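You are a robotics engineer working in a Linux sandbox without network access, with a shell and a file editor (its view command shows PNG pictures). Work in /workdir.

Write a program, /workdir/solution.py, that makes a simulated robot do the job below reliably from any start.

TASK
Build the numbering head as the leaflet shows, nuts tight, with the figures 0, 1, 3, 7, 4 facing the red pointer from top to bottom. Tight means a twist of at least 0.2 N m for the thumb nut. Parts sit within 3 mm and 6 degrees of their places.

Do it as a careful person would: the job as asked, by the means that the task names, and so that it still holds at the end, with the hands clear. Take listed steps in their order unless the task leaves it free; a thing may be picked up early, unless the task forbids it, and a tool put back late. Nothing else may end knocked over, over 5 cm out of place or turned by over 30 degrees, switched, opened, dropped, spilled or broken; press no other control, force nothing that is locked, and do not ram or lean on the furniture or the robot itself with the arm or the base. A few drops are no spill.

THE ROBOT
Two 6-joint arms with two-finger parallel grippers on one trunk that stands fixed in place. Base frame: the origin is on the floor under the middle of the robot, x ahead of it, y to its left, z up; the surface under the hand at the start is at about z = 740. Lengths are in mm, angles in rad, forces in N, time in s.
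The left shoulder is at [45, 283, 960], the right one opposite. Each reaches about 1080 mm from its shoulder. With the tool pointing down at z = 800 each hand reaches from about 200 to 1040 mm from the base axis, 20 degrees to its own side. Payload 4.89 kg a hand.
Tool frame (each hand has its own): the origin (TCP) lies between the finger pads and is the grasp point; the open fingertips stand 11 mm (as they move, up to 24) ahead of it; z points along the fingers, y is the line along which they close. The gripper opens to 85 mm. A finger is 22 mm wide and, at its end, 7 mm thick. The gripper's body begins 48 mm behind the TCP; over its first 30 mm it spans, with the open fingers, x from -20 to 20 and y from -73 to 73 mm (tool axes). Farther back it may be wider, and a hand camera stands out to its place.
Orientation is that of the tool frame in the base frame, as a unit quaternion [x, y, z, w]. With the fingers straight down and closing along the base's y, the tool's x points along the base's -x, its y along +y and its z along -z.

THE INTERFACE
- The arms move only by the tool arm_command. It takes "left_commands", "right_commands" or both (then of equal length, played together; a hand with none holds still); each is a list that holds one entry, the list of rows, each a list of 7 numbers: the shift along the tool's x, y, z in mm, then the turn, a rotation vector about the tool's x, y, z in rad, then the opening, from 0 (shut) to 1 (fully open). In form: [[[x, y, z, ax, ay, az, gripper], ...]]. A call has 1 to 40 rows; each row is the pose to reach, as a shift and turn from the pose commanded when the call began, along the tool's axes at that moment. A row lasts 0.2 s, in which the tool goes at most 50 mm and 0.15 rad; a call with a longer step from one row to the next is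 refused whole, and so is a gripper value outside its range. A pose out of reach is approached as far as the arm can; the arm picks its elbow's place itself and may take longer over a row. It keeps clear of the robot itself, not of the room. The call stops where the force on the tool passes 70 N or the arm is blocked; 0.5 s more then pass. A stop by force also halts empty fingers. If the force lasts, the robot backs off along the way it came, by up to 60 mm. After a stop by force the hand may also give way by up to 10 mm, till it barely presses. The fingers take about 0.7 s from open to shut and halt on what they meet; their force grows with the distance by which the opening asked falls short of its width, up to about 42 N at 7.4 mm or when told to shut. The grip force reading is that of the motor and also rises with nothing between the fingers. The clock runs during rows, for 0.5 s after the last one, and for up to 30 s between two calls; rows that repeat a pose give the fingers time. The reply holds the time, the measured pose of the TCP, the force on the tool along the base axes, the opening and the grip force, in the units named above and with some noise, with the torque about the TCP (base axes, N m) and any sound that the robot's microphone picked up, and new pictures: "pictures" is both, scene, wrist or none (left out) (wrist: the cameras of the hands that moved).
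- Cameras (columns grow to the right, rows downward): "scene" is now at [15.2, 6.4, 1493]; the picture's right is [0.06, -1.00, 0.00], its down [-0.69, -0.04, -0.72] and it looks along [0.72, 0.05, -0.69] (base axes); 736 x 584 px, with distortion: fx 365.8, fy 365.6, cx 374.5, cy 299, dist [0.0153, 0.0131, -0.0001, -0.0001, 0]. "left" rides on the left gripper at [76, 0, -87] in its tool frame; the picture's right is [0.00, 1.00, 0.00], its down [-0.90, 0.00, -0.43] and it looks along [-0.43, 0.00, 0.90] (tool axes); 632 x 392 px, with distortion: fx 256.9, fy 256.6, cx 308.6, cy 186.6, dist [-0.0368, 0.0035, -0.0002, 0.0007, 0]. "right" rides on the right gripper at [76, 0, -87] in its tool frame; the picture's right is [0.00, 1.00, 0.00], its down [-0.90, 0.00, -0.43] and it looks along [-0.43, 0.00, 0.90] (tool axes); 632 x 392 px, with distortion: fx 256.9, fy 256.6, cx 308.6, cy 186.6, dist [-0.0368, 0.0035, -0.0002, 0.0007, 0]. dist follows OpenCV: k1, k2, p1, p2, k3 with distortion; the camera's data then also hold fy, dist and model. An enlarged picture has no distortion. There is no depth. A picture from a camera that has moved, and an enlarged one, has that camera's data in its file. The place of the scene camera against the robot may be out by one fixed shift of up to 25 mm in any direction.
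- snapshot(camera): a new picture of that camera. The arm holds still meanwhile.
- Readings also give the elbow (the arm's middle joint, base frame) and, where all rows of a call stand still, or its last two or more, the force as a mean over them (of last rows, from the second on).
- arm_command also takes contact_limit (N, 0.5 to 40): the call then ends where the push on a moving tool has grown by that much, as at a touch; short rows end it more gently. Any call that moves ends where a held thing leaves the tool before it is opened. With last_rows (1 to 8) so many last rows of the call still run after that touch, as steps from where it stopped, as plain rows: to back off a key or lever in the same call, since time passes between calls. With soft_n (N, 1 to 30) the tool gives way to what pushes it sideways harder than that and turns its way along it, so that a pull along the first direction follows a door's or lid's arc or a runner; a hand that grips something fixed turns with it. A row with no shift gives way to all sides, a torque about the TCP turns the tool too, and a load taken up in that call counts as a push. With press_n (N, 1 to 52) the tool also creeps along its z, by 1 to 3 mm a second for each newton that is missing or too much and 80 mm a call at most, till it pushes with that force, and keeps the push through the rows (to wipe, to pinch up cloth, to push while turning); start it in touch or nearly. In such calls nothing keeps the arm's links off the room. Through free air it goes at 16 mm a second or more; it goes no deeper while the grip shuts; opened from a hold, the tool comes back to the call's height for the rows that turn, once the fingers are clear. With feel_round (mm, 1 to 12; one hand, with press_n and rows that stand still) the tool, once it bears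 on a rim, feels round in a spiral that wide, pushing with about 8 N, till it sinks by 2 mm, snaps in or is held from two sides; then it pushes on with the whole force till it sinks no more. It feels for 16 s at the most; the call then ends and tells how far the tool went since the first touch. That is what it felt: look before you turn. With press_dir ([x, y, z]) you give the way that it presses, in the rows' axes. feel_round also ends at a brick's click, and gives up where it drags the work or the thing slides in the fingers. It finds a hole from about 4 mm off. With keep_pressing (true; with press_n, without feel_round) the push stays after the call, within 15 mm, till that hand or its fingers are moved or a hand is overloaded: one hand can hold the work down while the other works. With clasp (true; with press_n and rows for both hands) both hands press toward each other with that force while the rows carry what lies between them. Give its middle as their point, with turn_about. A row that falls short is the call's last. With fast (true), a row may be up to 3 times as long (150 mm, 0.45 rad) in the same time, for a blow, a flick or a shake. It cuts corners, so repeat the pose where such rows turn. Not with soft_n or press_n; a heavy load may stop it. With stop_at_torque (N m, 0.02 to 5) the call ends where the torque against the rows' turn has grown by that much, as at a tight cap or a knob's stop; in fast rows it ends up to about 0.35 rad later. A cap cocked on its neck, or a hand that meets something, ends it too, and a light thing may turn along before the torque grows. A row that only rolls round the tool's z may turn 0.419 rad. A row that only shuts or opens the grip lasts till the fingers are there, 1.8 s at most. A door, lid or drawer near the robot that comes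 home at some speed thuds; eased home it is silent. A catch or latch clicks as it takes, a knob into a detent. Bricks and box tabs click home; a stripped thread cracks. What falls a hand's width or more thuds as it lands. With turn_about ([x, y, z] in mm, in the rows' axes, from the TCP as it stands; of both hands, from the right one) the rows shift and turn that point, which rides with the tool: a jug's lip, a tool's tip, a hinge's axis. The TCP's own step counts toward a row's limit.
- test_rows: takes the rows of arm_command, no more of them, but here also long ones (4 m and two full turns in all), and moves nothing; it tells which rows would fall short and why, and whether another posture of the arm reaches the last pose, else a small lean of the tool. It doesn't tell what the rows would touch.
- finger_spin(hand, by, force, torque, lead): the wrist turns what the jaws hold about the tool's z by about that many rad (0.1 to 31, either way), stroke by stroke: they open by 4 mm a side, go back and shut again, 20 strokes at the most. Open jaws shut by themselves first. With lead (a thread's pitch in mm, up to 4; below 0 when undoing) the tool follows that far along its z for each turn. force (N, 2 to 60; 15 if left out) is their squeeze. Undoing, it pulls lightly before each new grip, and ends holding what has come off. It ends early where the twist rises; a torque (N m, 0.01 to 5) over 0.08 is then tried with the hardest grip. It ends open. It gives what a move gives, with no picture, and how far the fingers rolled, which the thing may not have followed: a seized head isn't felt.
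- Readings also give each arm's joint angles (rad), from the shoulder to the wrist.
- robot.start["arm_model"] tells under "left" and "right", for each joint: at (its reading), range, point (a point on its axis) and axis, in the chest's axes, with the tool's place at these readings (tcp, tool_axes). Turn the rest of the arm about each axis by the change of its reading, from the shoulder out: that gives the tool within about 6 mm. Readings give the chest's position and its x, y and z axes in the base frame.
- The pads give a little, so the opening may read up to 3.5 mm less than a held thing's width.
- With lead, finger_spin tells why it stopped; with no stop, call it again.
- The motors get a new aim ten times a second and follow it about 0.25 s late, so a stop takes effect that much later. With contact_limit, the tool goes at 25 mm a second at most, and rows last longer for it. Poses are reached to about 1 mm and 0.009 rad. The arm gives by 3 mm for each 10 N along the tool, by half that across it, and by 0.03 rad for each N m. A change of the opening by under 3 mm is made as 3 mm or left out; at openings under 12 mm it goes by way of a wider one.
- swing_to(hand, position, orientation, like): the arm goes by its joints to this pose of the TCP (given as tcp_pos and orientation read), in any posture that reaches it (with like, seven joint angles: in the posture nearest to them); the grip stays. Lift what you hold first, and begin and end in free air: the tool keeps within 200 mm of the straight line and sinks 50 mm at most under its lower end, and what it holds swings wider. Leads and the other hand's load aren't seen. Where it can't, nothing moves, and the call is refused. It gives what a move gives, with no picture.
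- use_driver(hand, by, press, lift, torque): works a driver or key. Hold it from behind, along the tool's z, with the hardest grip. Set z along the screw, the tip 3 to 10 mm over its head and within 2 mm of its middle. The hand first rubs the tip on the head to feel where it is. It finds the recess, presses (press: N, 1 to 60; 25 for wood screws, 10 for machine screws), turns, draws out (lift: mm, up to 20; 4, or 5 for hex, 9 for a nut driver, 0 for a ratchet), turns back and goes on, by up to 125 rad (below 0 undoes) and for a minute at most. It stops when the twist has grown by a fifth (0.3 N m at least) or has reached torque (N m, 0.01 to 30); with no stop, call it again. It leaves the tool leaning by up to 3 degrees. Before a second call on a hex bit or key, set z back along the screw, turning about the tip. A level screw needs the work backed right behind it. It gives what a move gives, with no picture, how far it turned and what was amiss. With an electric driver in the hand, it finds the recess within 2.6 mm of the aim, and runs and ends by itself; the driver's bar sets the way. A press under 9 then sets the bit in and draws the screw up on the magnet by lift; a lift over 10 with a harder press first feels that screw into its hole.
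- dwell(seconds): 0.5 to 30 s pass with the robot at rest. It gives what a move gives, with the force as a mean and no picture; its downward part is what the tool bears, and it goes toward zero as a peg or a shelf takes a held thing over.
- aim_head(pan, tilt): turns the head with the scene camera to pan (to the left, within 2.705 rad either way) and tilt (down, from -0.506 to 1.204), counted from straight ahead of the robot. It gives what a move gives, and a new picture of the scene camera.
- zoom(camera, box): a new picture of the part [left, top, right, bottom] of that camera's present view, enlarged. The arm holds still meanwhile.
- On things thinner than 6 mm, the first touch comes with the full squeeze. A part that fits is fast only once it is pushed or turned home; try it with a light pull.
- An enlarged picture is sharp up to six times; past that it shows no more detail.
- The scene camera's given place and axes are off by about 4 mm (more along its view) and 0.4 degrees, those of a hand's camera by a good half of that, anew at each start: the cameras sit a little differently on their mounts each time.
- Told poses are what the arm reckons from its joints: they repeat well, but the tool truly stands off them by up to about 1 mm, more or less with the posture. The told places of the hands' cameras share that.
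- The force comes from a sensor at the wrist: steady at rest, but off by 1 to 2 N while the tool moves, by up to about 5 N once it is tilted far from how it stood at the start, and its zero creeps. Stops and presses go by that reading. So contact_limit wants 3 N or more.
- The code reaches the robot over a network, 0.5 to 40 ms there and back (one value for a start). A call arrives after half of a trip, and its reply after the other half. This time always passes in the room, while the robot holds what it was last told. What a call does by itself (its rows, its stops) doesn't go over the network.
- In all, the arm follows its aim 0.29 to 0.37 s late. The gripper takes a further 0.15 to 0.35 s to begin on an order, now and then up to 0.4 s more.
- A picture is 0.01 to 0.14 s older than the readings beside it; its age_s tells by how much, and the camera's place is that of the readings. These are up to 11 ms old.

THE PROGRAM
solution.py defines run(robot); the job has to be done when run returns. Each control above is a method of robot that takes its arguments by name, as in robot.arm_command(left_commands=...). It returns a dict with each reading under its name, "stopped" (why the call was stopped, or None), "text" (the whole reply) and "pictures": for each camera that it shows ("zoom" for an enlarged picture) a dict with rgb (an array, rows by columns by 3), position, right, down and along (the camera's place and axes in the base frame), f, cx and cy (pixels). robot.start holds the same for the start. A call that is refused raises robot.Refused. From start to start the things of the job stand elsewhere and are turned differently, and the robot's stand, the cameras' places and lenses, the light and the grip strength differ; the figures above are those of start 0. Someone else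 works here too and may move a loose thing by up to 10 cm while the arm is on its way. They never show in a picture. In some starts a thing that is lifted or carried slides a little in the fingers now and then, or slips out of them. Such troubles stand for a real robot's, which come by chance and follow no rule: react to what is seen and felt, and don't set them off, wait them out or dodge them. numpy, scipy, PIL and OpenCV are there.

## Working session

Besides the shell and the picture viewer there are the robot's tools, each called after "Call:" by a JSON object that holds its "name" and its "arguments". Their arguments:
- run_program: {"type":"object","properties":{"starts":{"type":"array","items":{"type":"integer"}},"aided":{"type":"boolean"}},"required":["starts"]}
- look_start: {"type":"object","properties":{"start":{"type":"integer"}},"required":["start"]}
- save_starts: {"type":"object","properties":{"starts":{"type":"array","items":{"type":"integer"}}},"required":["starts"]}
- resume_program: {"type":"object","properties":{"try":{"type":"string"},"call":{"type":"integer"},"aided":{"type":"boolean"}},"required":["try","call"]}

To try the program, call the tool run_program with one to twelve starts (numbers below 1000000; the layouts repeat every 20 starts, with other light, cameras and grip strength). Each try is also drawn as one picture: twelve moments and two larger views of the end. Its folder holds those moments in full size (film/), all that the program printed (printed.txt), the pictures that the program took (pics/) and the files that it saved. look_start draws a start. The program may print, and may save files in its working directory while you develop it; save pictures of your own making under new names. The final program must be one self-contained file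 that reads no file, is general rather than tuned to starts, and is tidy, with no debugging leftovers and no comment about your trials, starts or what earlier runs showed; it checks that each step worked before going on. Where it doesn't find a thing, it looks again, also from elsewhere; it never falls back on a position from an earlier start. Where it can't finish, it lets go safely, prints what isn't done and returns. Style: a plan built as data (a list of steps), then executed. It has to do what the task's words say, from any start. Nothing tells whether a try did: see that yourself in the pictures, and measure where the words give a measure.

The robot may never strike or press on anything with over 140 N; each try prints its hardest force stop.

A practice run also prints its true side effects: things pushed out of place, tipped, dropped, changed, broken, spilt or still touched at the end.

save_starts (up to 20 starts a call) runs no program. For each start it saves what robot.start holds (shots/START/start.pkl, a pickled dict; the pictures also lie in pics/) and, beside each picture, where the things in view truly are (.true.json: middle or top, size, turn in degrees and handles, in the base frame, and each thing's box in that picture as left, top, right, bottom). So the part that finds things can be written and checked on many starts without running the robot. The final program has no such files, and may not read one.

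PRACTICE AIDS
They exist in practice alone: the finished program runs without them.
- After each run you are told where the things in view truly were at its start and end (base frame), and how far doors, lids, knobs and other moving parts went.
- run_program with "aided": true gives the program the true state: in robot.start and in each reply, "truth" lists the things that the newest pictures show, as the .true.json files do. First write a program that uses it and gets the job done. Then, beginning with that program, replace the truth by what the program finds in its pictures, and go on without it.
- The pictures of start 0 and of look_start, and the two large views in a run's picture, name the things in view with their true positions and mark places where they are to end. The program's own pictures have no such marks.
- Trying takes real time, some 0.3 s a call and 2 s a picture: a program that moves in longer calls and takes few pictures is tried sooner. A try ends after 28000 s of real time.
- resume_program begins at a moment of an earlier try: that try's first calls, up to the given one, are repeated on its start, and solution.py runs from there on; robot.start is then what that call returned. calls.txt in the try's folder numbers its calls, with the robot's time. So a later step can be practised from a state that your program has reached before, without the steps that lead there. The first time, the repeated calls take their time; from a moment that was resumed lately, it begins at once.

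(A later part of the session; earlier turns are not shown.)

```bash
cd /workdir && cat dev/p9*.py; cat dev/drop_tail.py dev/debug_tail.py
```

```text
# ---------------------------------------------------------------- the work

THREAD_PITCH = 1.25
NUT_TORQUE = 0.3
NUT_RUN = 6.6
SPIN_Z = TIP_Z + 42
PLACE_TOLERANCE, TURN_TOLERANCE = 2.8, np.radians(3)


class Job:
    def __init__(self, robot):
        self.bench = Bench(robot)
        self.tried, self.begun = [], set()

    # The steps of the plan.

    def look_round(self):
        if not self.bench.lined_up:
            self.bench.find_fixtures()
            self.bench.line_up_cameras()
        self.bench.survey()

    def bring_base_near(self):
        """Draws the base in by a post, if no hand could stand upright over both of them."""
        bench = self.bench
        for _ in range(3):
            arm, beyond = max((self.nearest_arm(post) for post in bench.posts()), key=lambda entry: entry[1])
            if beyond < -4:
                return
            shift = self.free_shift(bearing(arm.shoulder - bench.base.centre), beyond + 12)
            post = min(bench.posts(), key=lambda post: norm(post.centre - arm.shoulder))
            grasp = choose_grasp(bench, post, lambda arm, pose: 0.0)
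            arm = grasp.arm
            arm.set_opening(grasp.opening)
            bench.fly(arm, shifted(grasp.pose, 75 * UP))
            before = bench.base
            bench.look_at_base(arm)
            pose = shifted(grasp.pose, bench.base.centre - before.centre)
            self.grip(arm, post, pose)
            arm.touch(shifted(pose, shift), force=35)
            arm.held = None
            arm.set_opening(grasp.opening)
            bench.base.centre = bench.base.centre + (arm.position - pose[:3]) * [1, 1, 0]
            self.withdraw(arm)
            bench.look_at_base(arm, span=15)
        raise Trouble("the base is out of reach")

    def mount(self, seat):
        """Brings a part to its seat, unless an earlier attempt has got it on, and sees that it is there."""
        part = self.inspect(seat) if seat in self.begun else None
        self.begun.add(seat)
        if part is None:
            self.thread(self.fetch(seat), seat)
            part = self.inspect(seat)
        self.settle(part, seat)
        self.bench.filled.append(seat)

    def check(self, seat):
        """Sees that a part still sits right, while it can yet be got at."""
        self.settle(self.inspect(seat), seat)

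    def tighten(self, seat):
        """Screws down the nut that rests on the seat's post, till it takes the torque."""
        bench, resting = self.bench, replace(seat, level=seat.level + NUT_RUN)
        if self.nearest_arm(seat.on(bench.base))[1] > 0:
            raise Trouble("the nut is out of reach")
        self.stand_over(seat)
        nut = self.inspect(seat)
        if nut is None:
            bench.filled = [other for other in bench.filled if other != resting]
            self.mount(resting)
            nut = resting.on(bench.base)
        arm, reach_down = self.stand_over(seat), fingertip(NUT.width)
        if arm.touch(upright_pose(arm, seat.on(bench.base).centre, nut.bottom + NUT.foot + 1.5 + reach_down)):
            raise Trouble("something is in the way of the fingers")
        tight = False
        for _ in range(6):
            room = arm.position[2] - reach_down - PLATE_Z - seat.level - 1.5
            if tight or room < 0.3:
                break
            reply = bench.controls.call("finger_spin", hand=arm.side, lead=THREAD_PITCH, torque=NUT_TORQUE,
                                        by=min(16.0, 2 * np.pi * room / THREAD_PITCH))
            note("spin", arm.position, reply["text"])
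            tight = "rose to the torque" in reply["text"]
            if reply["stopped"] and "strokes slip" not in reply["text"]:
                break
        self.withdraw(arm)
        nut = self.inspect(seat)
        if not tight or nut is None or not self.is_seated(nut, seat):
            raise Trouble("the nut isn't tight on the cheek")
        bench.filled = [other for other in bench.filled if other != resting] + [seat]

    def clear_hands(self):
        for arm in self.bench.arms:
            if arm.held is not None:
                self.set_down(arm)
            if not arm.is_parked:
                arm.set_opening(max(arm.asked_opening, 40.0))
                self.bench.park(arm)

    # Taking, threading and putting down.

    def nearest_arm(self, thing):
        """The arm that can best stand upright over the thing, and by how much it falls short of that."""
        return min(((arm, arm.shortfall(upright_pose(arm, thing.centre, SPIN_Z))) for arm in self.bench.arms),
                   key=lambda entry: entry[1])

    def stand_over(self, seat, aside=0.0, opening=NUT.width + 12):
        """Brings the nearer hand upright over the seat, turned aside by that much; returns its arm."""
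        spot = seat.on(self.bench.base)
        arm, _ = self.nearest_arm(spot)
        arm.set_opening(opening)
        self.bench.fly(arm, upright_pose(arm, spot.centre, SPIN_Z) + [0, 0, 0, aside, 0])
        return arm

    def free_shift(self, direction, length):
        """A shift of the base by that length in about that direction that keeps it off the other things."""
        bench = self.bench
        others = np.vstack([thing.place(thing.shape.skin) for thing in bench.loose + bench.holders()[1:]])
        half = BASE.outline.max(axis=0)

        def gap(shift):
            return norm(np.maximum(abs(bench.base.local(others - shift))[:, :2] - half, 0), axis=1).min()

        shifts = [length / np.cos(aside) * heading(direction + aside) for aside in (0, 0.35, -0.35, 0.7, -0.7)]
        return max(shifts, key=lambda shift: min(gap(shift), WIDE_GAP))

    def next_part(self, shape):
        """The part to take next; while one of its kind is missing, that one is searched for first."""
        bench = self.bench
        find_fallen = partial(bench.find_fallen, shape)
        for look_again in (bench.survey, find_fallen, bench.sweep, find_fallen):
            if sum(thing.shape is shape for thing in bench.loose) < bench.to_mount(shape):
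                look_again()
        parts = [thing for thing in bench.loose if thing.shape is shape]
        if not parts:
            raise Trouble(f"no {shape.name} is found")
        self.tried.append(min(parts, key=lambda thing: (sum(thing.distance(other) < 12 for other in self.tried),
                                                        thing.distance(bench.base) > 90, thing.centre[0])))
        return self.tried[-1]

    def fetch(self, seat):
        """Takes up a part so that it can go to the seat, putting it down and taking it anew if need be."""
        part = self.next_part(seat.shape)
        for _ in range(5):
            grasp = self.take(part, seat)
            if grasp.direct:
                return grasp.arm
            part = self.set_down(grasp.arm)
        raise Trouble(f"no way to bring the {seat.shape.name} to its post")

    def take(self, part, seat):
        bench = self.bench

        def price_after(arm, pose):
            held = in_tool(part, pose)
            quarters = resting_tilt(held)[1]
            if quarters or (part.shape is DISC and part.lean > 1):
                return DETOUR * (1 + 2 * quarters)
            return min(DETOUR, choose_threading(bench, arm, held, seat, pose[3], round_base)[0])

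        for looks in range(7):
            round_base = bench.obstacles(bench.base.centre, leave_out=part)
            grasp = choose_grasp(bench, part, price_after)
            arm, way = grasp.arm, grasp.pose - grasp.arm.pose
            note("grasp", arm.side, grasp.pose, grasp.opening, grasp.direct)
            arm.set_opening(grasp.opening)
            if looks >= 2 and norm(way[:2]) < 2.5 and norm(way[3:]) < 0.1:
                self.grip(arm, part, grasp.pose)
                bench.loose.remove(part)
                arm.rise(27)
                return grasp
            clear = part.top + 8 - underside(grasp.pose, grasp.opening)
            bench.fly(arm, shifted(grasp.pose, (clear if looks else clear + 50) * UP))
            part = bench.look_at(arm, part, 6 if looks else 20)
            if part is None or part.shape is not seat.shape:
                raise Trouble(f"the {seat.shape.name} isn't where it was")
        raise Trouble(f"the {part.shape.name} doesn't keep still")

    def grip(self, arm, part, pose):
        if arm.touch(pose):
            arm.rise(30)
            raise Trouble(f"something is in the way at the {part.shape.name}")
        opening = arm.asked_opening
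        arm.set_opening(0.0)
        note("grip", arm.position - pose[:3], arm.opening, arm.reading("ft_force"))
        if not -4 < arm.opening - part.shape.width < 2.5:
            arm.set_opening(opening)
            arm.rise(30)
            raise Trouble(f"the {part.shape.name} isn't between the pads")
        arm.held = arm.to_tool(part)
        arm.held.centre[1] = 0.0

    def release(self, arm):
        width, arm.held = arm.held.shape.width, None
        arm.set_opening(width + 12)
        self.withdraw(arm)

    def withdraw(self, arm):
        arm.rise(max(10.0, TIP_Z + 15 - underside(arm.pose, arm.opening, arm.held)))

    def threading_pose(self, arm, seat):
        obstacles = self.bench.obstacles(self.bench.base.centre)
        _, pose = choose_threading(self.bench, arm, arm.held, seat, arm.pose[3], obstacles, leeway=1.3)
        if pose is None:
            raise Trouble(f"the {seat.shape.name} can't go to its post as it is held")
        return pose

    def thread(self, arm, seat):
        """Lowers the held part over its post and lets it go as far down as the hand can get."""
        bench, over_tip = self.bench, TIP_Z - PLATE_Z - seat.level
        for _ in range(3):
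            pose = self.threading_pose(arm, seat)
            bench.fly(arm, shifted(pose, (over_tip + 25 + seat.shape.slide) * UP + 30 * heading(pose[3])))
            bench.look_at_base(arm)
            bench.look_in_hand(arm)
            pose = self.threading_pose(arm, seat)
            bench.fly(arm, shifted(pose, (over_tip + 20 + seat.shape.slide) * UP))
            arm.go(shifted(pose, (over_tip + 6) * UP))
            note("over", arm.position - pose[:3])
            if self.lower(arm, pose, seat):
                return self.release(arm)
            self.withdraw(arm)
        raise Trouble(f"the {seat.shape.name} doesn't go over its post")

    def lower(self, arm, pose, seat):
        """Lowers the part towards the pose, feeling its way where it is held up; tells whether it got through."""
        seat_z = PLATE_Z + seat.level
        goal = lowest_free(arm, pose, seat.shape.width, self.bench.obstacles(pose[:3]), max(0.0, ENGAGED_Z - seat_z))
        through = max(seat_z, ENGAGED_Z) + 3
        for _ in range(2):
            arm.touch(np.array([*arm.position[:2], goal[2] - 3 * (seat.shape is NUT), *goal[3:]]))
            level = seat_z + arm.position[2] - pose[2]
            note("lowered", level, arm.position - pose[:3], arm.reading("ft_force"))
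            if level < through:
                return True
            arm.play(np.zeros((1, 6)), press_n=8, feel_round=3 if level > TIP_Z - 4 else 2,
                     press_dir=[float(value) for value in -UP @ arm.axes])
            note("felt", arm.position - pose[:3], arm.controls.readings["stopped"])
            if seat_z + arm.position[2] - pose[2] < through:
                if arm.position[2] < goal[2] - 1:
                    arm.go(shifted(arm.pose, (goal[2] - arm.position[2]) * UP))
                return True
        return False

    def set_down(self, arm):
        """Puts the held part on a free place of the table; returns it."""
        bench, held = self.bench, arm.held
        pose = choose_rest(bench, arm)
        note("rest", pose)
        bench.fly(arm, shifted(pose, (20 + held.shape.slide) * UP))
        arm.touch(shifted(pose, -0.5 * UP))
        put = arm.from_tool(held)
        bench.loose.append(levelled(lying(held.shape, put.centre, TABLE_Z, put.axes)))
        arm.held = None
        arm.set_opening(held.shape.width + 12)
        arm.rise(bench.loose[-1].top + 15 - underside(arm.pose, arm.opening))
        return bench.loose[-1]

    # Checking and correcting.

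    def inspect(self, seat):
        """The part that is on the seat's post, at or over the seat, or None; looks from up to four sides."""
        bench, empty = self.bench, 0
        arm = next((arm for arm in bench.arms if not arm.is_parked), None)
        for aside in ([None] if arm else []) + [1.0, -1.0, 2.2]:
            if aside is not None:
                arm = self.stand_over(seat, aside, opening=70.0)
            if bench.sees_base(arm, seats=[seat]):
                part = bench.look_at_seat(arm, seat)
                empty += aside is not None
                if part or empty == 2:
                    return part
        raise Trouble("the base isn't where it was")

    def is_seated(self, part, seat):
        target = seat.on(self.bench.base)
        turned = abs(wrap(part.yaw - target.yaw)) if seat.shape is DISC else 0.0
        return abs(part.centre[2] - target.centre[2]) < PLACE_TOLERANCE and turned < TURN_TOLERANCE

    def settle(self, part, seat):
        """Corrects the part that was seen on the post, till it sits right."""
        for corrections_left in (2, 1, 0):
            if part is None:
                raise Trouble(f"the {seat.shape.name} isn't on its post")
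            if self.is_seated(part, seat):
                return
            if corrections_left:
                self.reseat(part, seat)
                part = self.inspect(seat)
        raise Trouble(f"the {seat.shape.name} doesn't sit right")

    def reseat(self, part, seat):
        """Takes a part that is on its post once more, turns it right and lowers it."""
        bench, target = self.bench, seat.on(self.bench.base)
        rise = part.centre[2] - target.centre[2]
        part = standing(part.shape, target.centre, target.bottom + rise, part.yaw)

        def price_after(arm, pose):
            held = in_tool(part, pose)
            return choose_put(arm, held, put_poses(arm, held, target, pose[3]), pose[3], bench.obstacles(target.centre),
                              lambda put: [shifted(put, max(rise, 0) * UP)])[0]

        grasp = choose_grasp(bench, part, price_after)
        if not grasp.direct:
            raise Trouble(f"the {seat.shape.name} can't be turned where it is")
        arm = grasp.arm
        arm.set_opening(grasp.opening)
        bench.fly(arm, shifted(grasp.pose, (TIP_Z + 15 - underside(grasp.pose, grasp.opening)) * UP))
        bench.look_at_base(arm)
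        moved = seat.on(bench.base).centre - target.centre
        self.grip(arm, Thing(part.shape, part.centre + moved, part.axes), shifted(grasp.pose, moved))
        start = arm.pose
        pose = put_poses(arm, arm.held, seat.on(bench.base), start[3])[0]
        arm.follow([shifted(step, part.centre + moved + UP - step[:3] - tool_axes(step) @ arm.held.centre)
                    for step in line(start, np.array([*start[:3], *pose[3:]]))])
        if rise > PLACE_TOLERANCE:
            self.lower(arm, pose, seat)
        self.release(arm)


# ---------------------------------------------------------------- the plan

FIGURES_FROM_THE_TOP = (0, 1, 3, 7, 4)
ATTEMPTS = 7


@dataclass
class Step:
    words: str
    action: Callable
    arguments: tuple = ()


def make_plan():
    """The leaflet's steps, in its order."""
    plan = [Step("find the base and the parts", Job.look_round), Step("bring the base within reach", Job.bring_base_near)]
    level = 0.0
    for figure in reversed(FIGURES_FROM_THE_TOP):
        ring, disc = Seat(RING, ("front",), level), Seat(DISC, ("front",), level + RING.height, figure)
        plan += [Step(f"put on the ring under figure {figure}", Job.mount, (ring,)),
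                 Step(f"put on the disc with figure {figure}", Job.mount, (disc,))]
        level = disc.level + DISC.height
    plan += [Step("put on the sleeve", Job.mount, (Seat(SLEEVE, ("rear",), 0.0),)),
             Step("check the top disc", Job.check, (disc,)),
             Step("put on the top cheek", Job.mount, (Seat(CHEEK, ("front", "rear"), level),))]
    level += CHEEK.height
    for post in ("rear", "front"):
        plan += [Step(f"put on the {post} nut", Job.mount, (Seat(NUT, (post,), level + NUT_RUN),)),
                 Step(f"tighten the {post} nut", Job.tighten, (Seat(NUT, (post,), level),))]
    return plan + [Step("take the hands away", Job.clear_hands)]


def carry_out(job, step):
    """Tries a step till it has worked, with a fresh look at the table after each mishap."""
    for attempt in range(ATTEMPTS):
        try:
            if attempt:
                job.clear_hands()
                job.look_round()
            step.action(job, *step.arguments)
            return True
        except Trouble as trouble:
            print(f"{step.words}: {trouble}")
            note("TROUBLE", trouble)
    return False


def run(robot):
    job, plan = Job(robot), make_plan()
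    for done, step in enumerate(plan):
        note("STEP", step.words)
        if not carry_out(job, step):
            carry_out(job, plan[-1])
            print("Not done:", "; ".join(left.words for left in plan[done:-1]))
            return
    print("The numbering head is built and both nuts are tight.")


# ---- fault injection: lets go of parts in mid-carry
_rng = np.random.RandomState()
_left = {}
_thread0 = Job.thread
def _thread(self, arm, seat):
    if _left.setdefault(seat, DROPS.get(seat.shape.name, 0)) > 0:
        _left[seat] -= 1
        bench = self.bench
        pose = self.threading_pose(arm, seat)
        goal = shifted(pose, (TIP_Z - PLATE_Z - seat.level + 25 + seat.shape.slide) * UP + 30 * heading(pose[3]))
        for other in bench.arms:
            if other is not arm: bench.park(other)
        path = bench.route(arm, arm.drawn_in(arm.unwound(goal)))
        k = _rng.randint(int(FROM * len(path)), len(path))
        if k > 3: arm.follow(path[:k - 3])
        poses = path[max(0, k - 3):k + 5]; first = min(k, 2) if k > 3 else max(0, k - 1)
        position, axes = arm.position, arm.axes
        rows = [[float(v) for v in (*((p[:3] - position) @ axes), *Rotation.from_matrix(axes.T @ tool_axes(p)).as_rotvec(), 0 if i < first else (seat.shape.width + 5) / 85)] for i, p in enumerate(poses + [poses[-1]] * 2)]
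        note('DROP', seat.shape.name, k, len(path), path[k])
        bench.controls.call('arm_command', **{arm.side + '_commands': [rows]})
        arm.asked_opening = seat.shape.width + 5; arm.held = None
        raise Trouble('let go on purpose')
    _thread0(self, arm, seat)
Job.thread = _thread
_plan0 = make_plan
def make_plan():
    return [s for i, s in enumerate(_plan0()) if KEEP is None or i in KEEP]


# ---- development logging
np.set_printoptions(precision=2, suppress=True, linewidth=250)
_D = dict(calls=0, robot=None, t=0, n=0)
_call0, _measure0 = Controls.call, measure
def _call(self, control, **a):
    _D['calls'] += 1
    r = _call0(self, control, **a)
    _D['t'] = r.get('t', _D['t'])
    if r.get('stopped'): note('stopped', control, r['stopped'][:70])
    snd = [l for l in r['text'].split('\n') if 'sound' in l or 'microphone' in l]
    if snd: note('SOUND', snd)
    return r
Controls.call = _call
def measure(view, guesses, span, slack, *a, **k):
    thing, q = _measure0(view, guesses, span, slack, *a, **k)
    _D['last'] = (view, thing, q)
    return thing, q
def _fmt(x):
    if isinstance(x, Thing):
        return '%s%s y%.1f a%s' % (x.shape.name.split()[-1], x.centre.round(2), np.degrees(x.yaw), np.degrees(x.axes[:2, 2]).round(1))
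    if isinstance(x, float): return '%.2f' % x
    if isinstance(x, str) and '\n' in x:
        return str([l for l in x.split('\n') if not l.startswith(('left_', 'right_', 'chest', 'head', 't:')) and 'joints allow' not in l])
    return str(x)
def note(*a):
    if isinstance(a[-1], View):
        _D['last'] = (a[-1], a[1], a[2]); a = a[:-1]
        if a[2] < 0.65 or not a[1].is_flat or a[1].lean > 1:
            import pickle
            v = _D['last'][0]
            pickle.dump(dict(rgb=v.rgb, eye=v.eye, axes=v.axes, f=v.f, middle=v.middle, cover=v.cover.astype(np.float16), name=a[1].shape.name, centre=a[1].centre, taxes=a[1].axes), open('view_%03d.pkl' % _D['calls'], 'wb'))
    if a[0] == 'STEP':
        import resource, time
        a = a + ('| %dMB %ds' % (resource.getrusage(resource.RUSAGE_SELF).ru_maxrss / 1024, time.process_time()),) if 'away' in a[1] else a
    with open('log.txt', 'a') as f: f.write('%d t%.0f ' % (_D['calls'], _D['t']) + ' '.join(map(_fmt, a)) + '\n')
    if a[0] in ('base', 'calibration', 'part', 'held', 'seat') and 'last' in _D:
        view, thing, q = _D['last']
        im = view.rgb.copy(); im[view.cover > 0] = (im[view.cover > 0] * 0.7 + np.array([0, 0, 70])).astype(np.uint8)
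        pts, px, _ = seen_edges(view, thing)
        for p in px[view.shows(pts)]: cv2.circle(im, (int(round(p[0] * 16)), int(round(p[1] * 16))), 12, (255, 0, 255), -1, cv2.LINE_AA, 4)
        cv2.putText(im, '%d %s %.2f' % (_D['calls'], a[0], q), (3, 380), 0, 0.7, (255, 255, 0), 2)
        cv2.imwrite('fit_%03d_%s.jpg' % (_D['calls'], a[0]), im[..., ::-1])
```

```bash
cd /workdir && ls -d runs/021* && for d in runs/021*; do echo "== $d"; grep -E "TROUBLE|DROP|STEP" $d/log.txt | cut -c1-170 | tail -22; done
```

```text
runs/021_start0
runs/021_start11
runs/021_start13
runs/021_start16
runs/021_start18
runs/021_start2
runs/021_start5
runs/021_start7
== runs/021_start0
263 t492 TROUBLE no way to grip the spacer ring
296 t542 STEP put on the disc with figure 3
305 t558 DROP figure disc 13 31 [717.02  -5.96 803.6   -1.88   0.16]
306 t560 TROUBLE let go on purpose
339 t609 STEP put on the ring under figure 1
348 t624 DROP spacer ring 8 19 [ 959.82 -202.09  914.96    0.05    0.47]
349 t627 TROUBLE let go on purpose
409 t760 TROUBLE no way to grip the spacer ring
431 t793 TROUBLE no way to grip the spacer ring
445 t821 TROUBLE no way to grip the spacer ring
458 t838 TROUBLE no way to grip the spacer ring
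491 t887 STEP put on the disc with figure 1
502 t914 DROP figure disc 32 36 [753.99 -30.48 916.81   1.08  -0.  ]
503 t916 TROUBLE let go on purpose
535 t960 STEP put on the ring under figure 0
535 t960 TROUBLE no way to grip the spacer ring
549 t979 TROUBLE no way to grip the spacer ring
562 t996 TROUBLE no way to grip the spacer ring
575 t1013 TROUBLE no way to grip the spacer ring
588 t1030 TROUBLE no way to grip the spacer ring
601 t1047 TROUBLE no way to grip the spacer ring
614 t1064 TROUBLE no way to grip the spacer ring
== runs/021_start11
35 t82 TROUBLE let go on purpose
60 t122 TROUBLE the spacer ring slipped out of the fingers
94 t177 STEP put on the disc with figure 4
106 t207 DROP figure disc 20 21 [828.6   77.   917.53   0.91  -0.63]
107 t209 TROUBLE let go on purpose
140 t267 STEP put on the ring under figure 7
149 t281 DROP spacer ring 5 12 [837.27 -27.77 894.51   1.54  -0.  ]
150 t284 TROUBLE let go on purpose
172 t324 TROUBLE the spacer ring isn't between the pads
186 t345 STEP put on the disc with figure 7
195 t364 DROP figure disc 20 25 [799.   126.67 915.99   0.26  -0.  ]
196 t366 TROUBLE let go on purpose
254 t458 TROUBLE the figure disc doesn't sit right
283 t504 STEP put on the ring under figure 3
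292 t518 DROP spacer ring 9 10 [819.27  75.42 917.74   1.54   0.  ]
293 t520 TROUBLE let go on purpose
317 t556 TROUBLE the spacer ring isn't between the pads
356 t620 TROUBLE no way to grip the spacer ring
364 t636 TROUBLE no way to grip the spacer ring
372 t652 TROUBLE no way to grip the spacer ring
380 t669 TROUBLE no way to grip the spacer ring
388 t686 TROUBLE no way to grip the spacer ring
== runs/021_start13
438 t782 TROUBLE let go on purpose
471 t829 STEP put on the disc with figure 0
480 t854 TROUBLE the figure disc isn't between the pads
503 t900 TROUBLE the figure disc isn't between the pads
526 t934 DROP figure disc 8 13 [772.51  30.23 915.04  -0.84   0.  ]
527 t937 TROUBLE let go on purpose
559 t979 STEP put on the sleeve
569 t1001 DROP distance sleeve 8 16 [820.32  -3.71 910.6    0.03   0.  ]
570 t1003 TROUBLE let go on purpose
603 t1049 STEP check the top disc
605 t1049 STEP put on the top cheek
614 t1064 DROP top cheek 11 25 [823.09 -42.21 804.29  -0.02  -0.01]
615 t1066 TROUBLE let go on purpose
649 t1113 STEP put on the rear nut
658 t1127 DROP thumb nut 7 15 [771.8  -36.44 873.38   0.24  -0.  ]
659 t1129 TROUBLE let go on purpose
692 t1172 STEP tighten the rear nut
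709 t1352 STEP put on the front nut
720 t1375 DROP thumb nut 9 19 [996.47 -93.93 916.63  -0.     0.78]
721 t1378 TROUBLE let go on purpose
770 t1495 STEP tighten the front nut
782 t1674 STEP take the hands away | 278MB 262s
== runs/021_start16
0 t0 STEP find the base and the parts
25 t61 STEP bring the base within reach
25 t61 STEP put on the ring under figure 4
33 t79 DROP spacer ring 2 18 [ 692.4  -282.5   869.65    0.05   -0.  ]
34 t81 TROUBLE let go on purpose
67 t129 STEP put on the disc with figure 4
78 t157 DROP figure disc 26 27 [856.52 -33.93 918.45  -0.62   0.63]
79 t159 TROUBLE let go on purpose
93 t179 TROUBLE no way to grip the figure disc
112 t213 TROUBLE arm_command was refused: row 1 steps farther than a row can; nothing moved
113 t214 TROUBLE the right arm didn't get there
114 t215 TROUBLE the right arm didn't get there
115 t216 TROUBLE the right arm didn't get there
116 t217 TROUBLE the right arm didn't get there
117 t218 TROUBLE the right arm didn't get there
118 t219 TROUBLE the right arm didn't get there
119 t220 TROUBLE the right arm didn't get there
120 t221 TROUBLE the right arm didn't get there
121 t222 TROUBLE the right arm didn't get there
122 t223 TROUBLE the right arm didn't get there
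123 t224 TROUBLE the right arm didn't get there
== runs/021_start18
0 t0 STEP find the base and the parts
25 t60 STEP bring the base within reach
25 t60 STEP put on the ring under figure 4
34 t80 DROP spacer ring 7 13 [ 735.42 -251.44  914.19   -0.03    0.01]
35 t83 TROUBLE let go on purpose
69 t131 STEP put on the disc with figure 4
79 t156 DROP figure disc 19 27 [780.79 -70.12 872.83  -0.87   0.63]
80 t158 TROUBLE let go on purpose
112 t207 STEP put on the ring under figure 7
121 t222 DROP spacer ring 9 12 [ 788.2  -202.99  914.43   -0.02    0.  ]
122 t225 TROUBLE let go on purpose
133 t240 STEP put on the disc with figure 7
143 t262 DROP figure disc 6 27 [821.96 130.76 803.85   0.83  -0.16]
144 t265 TROUBLE let go on purpose
170 t323 TROUBLE the figure disc isn't between the pads
235 t430 TROUBLE the figure disc doesn't sit right
273 t485 TROUBLE the figure disc doesn't sit right
311 t540 TROUBLE the figure disc doesn't sit right
349 t596 TROUBLE the figure disc doesn't sit right
387 t651 TROUBLE the figure disc doesn't sit right
== runs/021_start2
0 t0 STEP find the base and the parts
25 t59 STEP bring the base within reach
25 t59 STEP put on the ring under figure 4
33 t77 DROP spacer ring 3 18 [ 737.54 -265.04  802.04    0.11    0.  ]
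34 t80 TROUBLE let go on purpose
67 t127 STEP put on the disc with figure 4
75 t144 DROP figure disc 2 17 [682.27 -35.39 803.49  -1.73  -0.63]
76 t147 TROUBLE let go on purpose
108 t203 STEP put on the ring under figure 7
116 t216 DROP spacer ring 1 17 [ 762.97 -299.37  802.09    0.11    0.  ]
117 t219 TROUBLE let go on purpose
135 t246 TROUBLE no way to grip the spacer ring
145 t261 STEP put on the disc with figure 7
154 t281 DROP figure disc 11 21 [762.61  70.86 915.66  -0.75   0.16]
155 t283 TROUBLE let go on purpose
206 t363 TROUBLE the figure disc doesn't sit right
246 t419 TROUBLE the figure disc doesn't sit right
285 t474 TROUBLE the figure disc doesn't sit right
323 t528 TROUBLE the figure disc doesn't sit right
362 t582 TROUBLE the figure disc doesn't sit right
400 t636 TROUBLE the figure disc doesn't sit right
== runs/021_start5
0 t0 STEP find the base and the parts
25 t59 STEP bring the base within reach
25 t59 STEP put on the ring under figure 4
34 t80 DROP spacer ring 13 16 [ 757.87 -184.07  914.58   -0.65    0.  ]
35 t82 TROUBLE let go on purpose
69 t132 STEP put on the disc with figure 4
77 t156 TROUBLE the figure disc isn't where it was
102 t210 DROP figure disc 13 20 [754.43 -34.4  915.39  -1.12  -0.  ]
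103 t213 TROUBLE let go on purpose
135 t259 STEP put on the ring under figure 7
144 t274 DROP spacer ring 8 15 [ 734.64 -212.38  846.49   -2.24    0.01]
145 t277 TROUBLE let go on purpose
163 t304 TROUBLE no way to grip the spacer ring
178 t330 STEP put on the disc with figure 7
187 t351 DROP figure disc 25 37 [782.46   6.77 827.89   1.72   0.16]
188 t354 TROUBLE let go on purpose
239 t432 TROUBLE the figure disc doesn't sit right
279 t494 TROUBLE the figure disc doesn't sit right
317 t554 TROUBLE the figure disc doesn't sit right
355 t613 TROUBLE the figure disc doesn't sit right
394 t674 TROUBLE the figure disc doesn't sit right
433 t733 TROUBLE the figure disc doesn't sit right
== runs/021_start7
0 t0 STEP find the base and the parts
25 t59 STEP bring the base within reach
25 t59 STEP put on the ring under figure 4
34 t78 DROP spacer ring 7 19 [808.12 -27.95 802.98   0.46   0.16]
35 t81 TROUBLE let go on purpose
50 t103 TROUBLE no way to grip the spacer ring
74 t150 TROUBLE the spacer ring isn't where it was
111 t213 STEP put on the disc with figure 4
120 t233 DROP figure disc 16 18 [810.97 120.84 919.14   0.89   0.62]
121 t235 TROUBLE let go on purpose
152 t280 STEP put on the ring under figure 7
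160 t295 TROUBLE no way to grip the spacer ring
174 t319 STEP put on the disc with figure 7
183 t338 DROP figure disc 10 19 [765.93 259.98 913.15  -1.5    0.  ]
184 t340 TROUBLE let go on purpose
209 t383 TROUBLE the figure disc isn't between the pads
274 t483 TROUBLE the figure disc doesn't sit right
314 t539 TROUBLE the figure disc doesn't sit right
352 t594 TROUBLE the figure disc doesn't sit right
387 t644 TROUBLE the figure disc doesn't sit right
428 t701 TROUBLE the figure disc doesn't sit right
```

```bash
cd /workdir && cat dev/dbg.py dev/resume_tail.py dev/ed.py dev/brief.py; du -sh runs; df -h /workdir | tail -1
```

```text
import sys; sys.path.insert(0,'/workdir/dev')
from tools import *
import sol
from sol import *
def overlay(view,things,scale=1,text=''):
    im=view.rgb.copy(); im[view.cover>0]=(im[view.cover>0]*0.7+np.array([0,0,70])).astype(np.uint8)
    im=cv2.resize(im,None,fx=scale,fy=scale,interpolation=cv2.INTER_CUBIC)
    for t in things:
        _,px,_=seen_edges(view,t)
        for p in px: cv2.circle(im,tuple(np.round(((p+.5)*scale-.5)*16).astype(int).clip(-1e6,1e6).astype(int)),12,(255,0,255),-1,cv2.LINE_AA,4)
    cv2.putText(im,text,(3,14),0,0.5,(255,255,0),1)
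    return im
def sheet(ims,cols,out='/tmp/a.png',sc=1):
    h=max(i.shape[0] for i in ims); w=max(i.shape[1] for i in ims)
    S=np.zeros((h*((len(ims)+cols-1)//cols),w*cols,3),np.uint8)
    for k,i in enumerate(ims): S[k//cols*h:k//cols*h+i.shape[0],k%cols*w:k%cols*w+i.shape[1]]=i
    if sc!=1: S=cv2.resize(S,None,fx=sc,fy=sc,interpolation=cv2.INTER_AREA)
    Image.fromarray(S).save(out)
def desc(t): return '%s c=%s yaw=%.2f axis=%s'%(t.shape.name,t.centre.round(2),np.degrees(t.yaw),np.degrees(t.axes[:2,2]).round(2))

def loadview(path):
    d=pickle.load(open(path,'rb'))
    v=View(dict(rgb=d['rgb'],f=d['f'],cx=d['middle'][0],cy=d['middle'][1]),d['eye'],d['axes']); v.cover=d['cover'].astype(np.float32)
    shape={s.name:s for s in (RING,NUT,DISC,SLEEVE,CHEEK)}[d['name']]
    return v,Thing(shape,d['centre'],d['taxes'])

import glob, re
def zooms(run):
    """call number -> picture path"""
    calls=[int(l.split()[0].strip('.:')) for l in open(run+'/calls.txt') if ' zoom' in l[:40] or 'zoom(' in l[:40]]
    return dict(zip(calls,sorted(glob.glob(run+'/pics/*_zoom.png'))))
def logged(run,kind):
    """(call, name, centre, yaw, lean vec, quality) of logged fits"""
    for l in open(run+'/log.txt'):
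        w=l.split()
        if len(w)>3 and w[2]==kind:
            m=re.search(r' (\w+)\[([^\]]*)\] y(-?[\d.]+) a\[([^\]]*)\] ([\d.]+)',l)
            yield int(w[0]),m[1],np.array(m[2].split(),float),np.radians(float(m[3])),np.radians(np.array(m[4].split(),float)),float(m[5])

class FakeRobot:
    Refused=Exception
    def __init__(s,n): s.start=pickle.load(open('/workdir/shots/%d/start.pkl'%n,'rb'))
NAMES=dict(disc=DISC,ring=RING,nut=NUT,sleeve=SLEEVE,cheek=CHEEK,base=BASE,board=BOARD)
def bench_from(run,layout,which=0,ends=(700,-700)):
    l=[l for l in open(run+'/log.txt') if ' survey ' in l][which]
    b=Bench(FakeRobot(layout))
    for name,c,y in re.findall(r'(\w+)\[([^\]]*)\] y(-?[\d.]+)',l):
        c=np.array(c.split(),float); ax=turn(np.radians(float(y))*UP)
        if name=='leaflet': b.leaflet=Thing(LEAFLET,c,ax@turn([0, LEAFLET_LEAN - np.pi / 2, 0]))
        elif name=='base': b.base=Thing(BASE,c,ax)
        elif name=='board': b.board=Thing(BOARD,c,ax)
        else:
            b.loose.append(Thing(NAMES[name],c,ax))
            if name=='sleeve': b.stand=standing(STAND,c)
    b.table=(GRID[...,1]<ends[0])&(GRID[...,1]>ends[1])&(GRID[...,0]>630)&(GRID[...,0]<1190)
    for a,e in zip(b.arms,ends): a.bound=abs(e)-WALL_GAP
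    return b
sol.note=lambda *a:None


# ---- resuming in the middle: the first SKIP steps of the plan count as done
def run(robot):
    import pickle
    first = pickle.load(open('/workdir/shots/%d/start.pkl' % START, 'rb'))
    class R:
        start = first
        Refused = robot.Refused
        def __getattr__(self, n): return getattr(robot, n)
    job, plan = Job(R()), make_plan()
    b = job.bench
    b.controls.call('dwell', seconds=0.5)
    for arm in b.arms:
        arm.asked_opening = max(40., arm.opening); arm.play(np.zeros((2, 6)))
        if arm.position[2] < 950: arm.rise(950 - arm.position[2])
    b.find_fixtures()
    for step in plan[:SKIP]:
        for seat in step.arguments if step.action is not Job.check else (): b.filled = [o for o in b.filled if (o.shape, o.posts) != (NUT, seat.posts) or seat.shape is not NUT] + [seat]
    job.look_round()
    for step in plan[SKIP:STOP]:
        note("STEP", step.words)
        if not carry_out(job, step): print('FAILED', step.words); break
    job.clear_hands()
def sub(f,a,b,n=1):
    f='/workdir/dev/'+f if not f.startswith('/') else f
    s=open(f).read(); assert s.count(a)>=1,(f,a); assert n==0 or s.count(a)==n,(f,a,s.count(a)); open(f,'w').write(s.replace(a,b))
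import sys,re,glob
for d in sys.argv[1:]:
    print('==',d); cur=None; out=[]
    for l in open(d+'/log.txt'):
        w=l.split()
        if len(w)<3: continue
        k=w[2]; n=lambda: [float(x) for x in re.findall(r'-?\d+\.\d*',l.split(k,1)[1])]
        if k=='STEP': out.append('\n%s %s %s:'%(w[0],w[1],' '.join(w[3:]).replace('put on the ','').replace('figure ','')[:14]))
        elif k=='grasp': g=n(); last='%s(%.1f,%.2f)%s'%(w[3][0].upper(),g[3],g[4],'' if w[-1]=='True' else '*')
        elif k=='part': out.append('p%s'%w[-1][1:])
        elif k=='plain': out.append('ANY')
        elif k=='grip': g=n(); out.append('%s g%.1f f%.0f'%(last if 'last' in dir() else '',g[3],g[6]))
        elif k=='held':
            a=re.findall(r'\[([^\]]*)\]',l); c1,a1,c0,a0=[[float(x) for x in s.split()] for s in a]; q=re.search(r'\] (\d\.\d+) ',l).group(1)
            out.append('h%s d%.1f/%.1f/%.0f'%(q[1:],c1[0]-c0[0],c1[2]-c0[2],a1[0]-a0[0]))
        elif k=='lowered': g=n(); out.append('drop%.0f'%g[3])
        elif k=='felt': out.append('FELT%.0f'%n()[2])
        elif k=='seat':
            a=re.findall(r'\[([^\]]*)\]',l); c1,a1,c0,a0=[[float(x) for x in s.split()] for s in a]; q=re.search(r'\] (\d\.\d+) ',l).group(1); y=[float(x) for x in re.findall(r' y(-?\d+\.\d)',l)]
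            out.append('s%s z%.1f'%(q[1:],c1[2]-c0[2])+(' y%.1f'%((y[0]-y[1]+18)%36-18) if 'disc' in l else ''))
        elif k=='base': 
            if float(w[-1])<0.65: out.append('b%s'%w[-1][1:])
        elif k=='TROUBLE': out.append('<<%s %s>>'%(w[0],' '.join(w[3:])[:60]))
        elif k=='SOUND': out.append('SOUND')
        elif k=='rest': out.append('REST')
        elif k=='spin': out.append('spin%s'%re.search(r'rolled: (\d+)',l).group(1))
    print(' '.join(out))
3.0G	runs
/dev/vda        252G  4.6G   77G   6% /
```

```bash
cd /workdir && sed -n '/^35 t82/,/^94 t/p;/^150 t284/,/^186 t/p' runs/021_start11/log.txt | cut -c1-260 | grep -v survey
```

```text
35 t82 TROUBLE let go on purpose
41 t88 base base[803.53  44.69 749.04] y-2.6 a[ 0.2 -0.4] 0.73
44 t100 base base[802.53  45.59 750.45] y-2.7 a[ 0.1 -0.3] 0.79
45 t100 seat ring[816.02  44.9  759.68] y-2.7 a[-0.  -0.1] 0.14 ring[816.78  44.39 760.5 ] y-2.7 a[0. 0.]
46 t100 seat ring[817.26  43.46 839.04] y-2.8 a[-0.1 -0.5] 0.18 ring[816.78  44.39 760.5 ] y-2.7 a[0. 0.]
48 t104 base base[803.5   45.52 750.29] y-2.9 a[-0.2  0.1] 0.71
49 t104 seat ring[817.11  45.68 761.1 ] y-2.9 a[0.1 0.2] 0.14 ring[817.11  45.02 760.5 ] y-2.9 a[0. 0.]
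50 t104 seat ring[817.03  45.85 761.85] y-2.9 a[0.  0.1] 0.18 ring[817.11  45.02 760.5 ] y-2.9 a[0. 0.]
50 t104 grasp left [813.01 -27.41 765.33   1.56   0.  ] 44 True
54 t114 part ring[813.49 -27.01 743.82] y-1.2 a[0. 0.] 0.83
54 t114 grasp left [813.49 -27.01 765.33   1.55   0.  ] 44 True
56 t116 part ring[813.8  -26.85 743.96] y-0.8 a[0. 0.] 0.81
56 t116 grasp left [813.8  -26.85 765.33   1.56   0.  ] 44 True
58 t119 grip [-0.4  -0.35  0.47] 25.90 [-0.5, 0.0, 1.5]
60 t122 stopped arm_command stopped in row 7 (left hand): the held thing left the tool; the comman
60 t122 TROUBLE the spacer ring slipped out of the fingers
66 t129 base base[803.6   44.69 749.  ] y-2.6 a[ 0.2 -0.4] 0.73
69 t140 base base[802.41  45.2  750.46] y-2.8 a[ 0.2 -0.2] 0.76
70 t140 seat ring[816.15  44.25 759.5 ] y-2.7 a[0.  0.1] 0.12 ring[816.85  44.12 760.5 ] y-2.8 a[0. 0.]
71 t140 seat ring[817.22  43.09 837.62] y-2.7 a[ 0.4 -0.2] 0.18 ring[816.85  44.12 760.5 ] y-2.8 a[0. 0.]
73 t145 base base[803.95  45.54 750.4 ] y-2.9 a[-0.3  0. ] 0.70
74 t145 seat ring[817.76  45.4  760.11] y-2.9 a[0.1 0.1] 0.15 ring[817.28  44.94 760.5 ] y-2.9 a[0. 0.]
75 t145 seat ring[817.89  44.24 784.46] y-2.9 a[-0.   0.2] 0.17 ring[817.28  44.94 760.5 ] y-2.9 a[0. 0.]
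75 t145 grasp right [ 827.78 -187.11  776.03   -0.01    0.  ] 44 True
79 t157 part ring[ 830.63 -184.93  758.22] y-0.2 a[0. 0.] 0.90
79 t157 grasp right [ 830.63 -184.93  775.75   -0.      0.  ] 44 True
81 t159 part ring[ 830.88 -185.01  758.11] y-0.7 a[0. 0.] 0.87
81 t159 grasp right [ 830.88 -185.01  775.63   -0.01    0.  ] 44 True
83 t162 grip [0.72 0.21 0.17] 25.90 [-0.9, -0.4, 0.4]
86 t167 base base[803.67  45.16 749.01] y-2.3 a[ 0.2 -0.1] 0.76
87 t167 held ring[-0.05  0.01 17.6 ] y179.9 a[ 0.2 -0. ] 0.74 ring[ 0.79  0.   17.69] y179.9 a[-0.2  0. ]
89 t170 over [  0.27  -0.05 116.8 ]
90 t174 lowered 803.80 [ 0.47 -0.15 45.8 ] [-0.7, -0.4, 0.6]
93 t177 base base[803.59  45.34 748.85] y-2.3 a[ 0.3 -0.1] 0.71
94 t177 seat ring[817.23  44.9  761.  ] y-1.0 a[-0.  -0.1] 0.67 ring[818.22  44.66 760.5 ] y-2.3 a[0. 0.]
150 t284 TROUBLE let go on purpose
156 t290 base base[803.59  44.69 749.02] y-2.6 a[ 0.2 -0.4] 0.73
159 t301 base base[802.35  45.48 750.63] y-2.7 a[ 0.2 -0.3] 0.74
160 t301 seat ring[816.15  44.25 779.68] y-2.7 a[ 0. -0.] 0.24 ring[816.78  44.23 778.5 ] y-2.7 a[0. 0.]
161 t301 seat ring[815.19  43.72 779.1 ] y-2.6 a[-0.4 -0.4] 0.38 ring[816.78  44.23 778.5 ] y-2.7 a[0. 0.]
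163 t306 base base[803.6   45.31 750.59] y-2.9 a[-0.2  0.1] 0.66
164 t306 seat ring[817.02  45.89 779.68] y-3.0 a[0.2 0.5] 0.37 ring[817.09  44.84 778.5 ] y-2.9 a[0. 0.]
165 t306 seat ring[816.8   46.41 781.41] y-3.0 a[0.  0.5] 0.52 ring[817.09  44.84 778.5 ] y-2.9 a[0. 0.]
168 t313 base base[804.86  45.46 749.88] y-2.8 a[-0.3  0.3] 0.89
170 t321 grip [-0.14  0.23 -0.26] 10.10 [-1.8, 2.0, 0.6]
172 t324 TROUBLE the spacer ring isn't between the pads
177 t329 base base[803.56  44.69 749.05] y-2.6 a[ 0.2 -0.4] 0.73
180 t340 base base[802.31  44.99 750.69] y-2.9 a[ 0.2 -0.1] 0.70
181 t340 seat ring[816.31  44.07 778.2 ] y-2.9 a[-0.   0.1] 0.23 ring[816.76  43.99 778.5 ] y-2.9 a[0. 0.]
182 t340 seat ring[815.    43.28 779.39] y-2.9 a[-0.4 -0.4] 0.40 ring[816.76  43.99 778.5 ] y-2.9 a[0. 0.]
184 t345 base base[804.18  45.54 750.35] y-2.9 a[-0.3  0.1] 0.67
185 t345 seat ring[817.6   46.08 779.53] y-2.9 a[0.  0.5] 0.38 ring[817.54  44.97 778.5 ] y-2.9 a[0. 0.]
186 t345 seat ring[817.45  46.46 780.65] y-2.9 a[0.  0.4] 0.48 ring[817.54  44.97 778.5 ] y-2.9 a[0. 0.]
```

```bash
cd /workdir && ls runs/021_start0 | grep -v -E '^(fit|view)_' ; ls runs/021_start0/film | head -20; cat runs/021_start0/printed.txt | head; for d in runs/021*; do grep -h " part " $d/log.txt; done | awk '{print $4, $NF}' | sed 's/\[.* / /' | sort | awk '{k=$1; b=int($2*20)/20; c[k" "b]++} END{for(x in c) print x, c[x]}' | sort
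```

```text
calls.txt
film
film.png
log.txt
pics
printed.txt
solution.py
00_0s.png
01_58s.png
02_86s.png
03_130s.png
04_197s.png
05_247s.png
06_348s.png
07_435s.png
08_606s.png
09_851s.png
10_947s.png
11_1068s.png
put on the ring under figure 4: let go on purpose
put on the disc with figure 4: let go on purpose
put on the disc with figure 4: no way to grip the figure disc
put on the ring under figure 7: let go on purpose
put on the disc with figure 7: let go on purpose
put on the ring under figure 3: let go on purpose
put on the ring under figure 3: no way to grip the spacer ring
put on the disc with figure 3: let go on purpose
put on the ring under figure 1: let go on purpose
put on the ring under figure 1: no way to grip the spacer ring
cheek 0.75 2
cheek 0.8 2
disc 0 1
disc 0.15 1
disc 0.4 2
disc 0.75 1
disc 0.8 11
disc 0.85 33
disc 0.9 37
disc 0.95 12
nut 0.2 1
nut 0.35 1
nut 0.45 1
nut 0.5 2
nut 0.6 4
nut 0.7 1
nut 0.8 4
ring 0.3 1
ring 0.4 1
ring 0.5 1
ring 0.55 1
ring 0.6 1
ring 0.8 8
ring 0.85 28
ring 0.9 47
ring 0.95 1
sleeve 0.85 2
sleeve 0.9 1
sleeve 0.95 1
```

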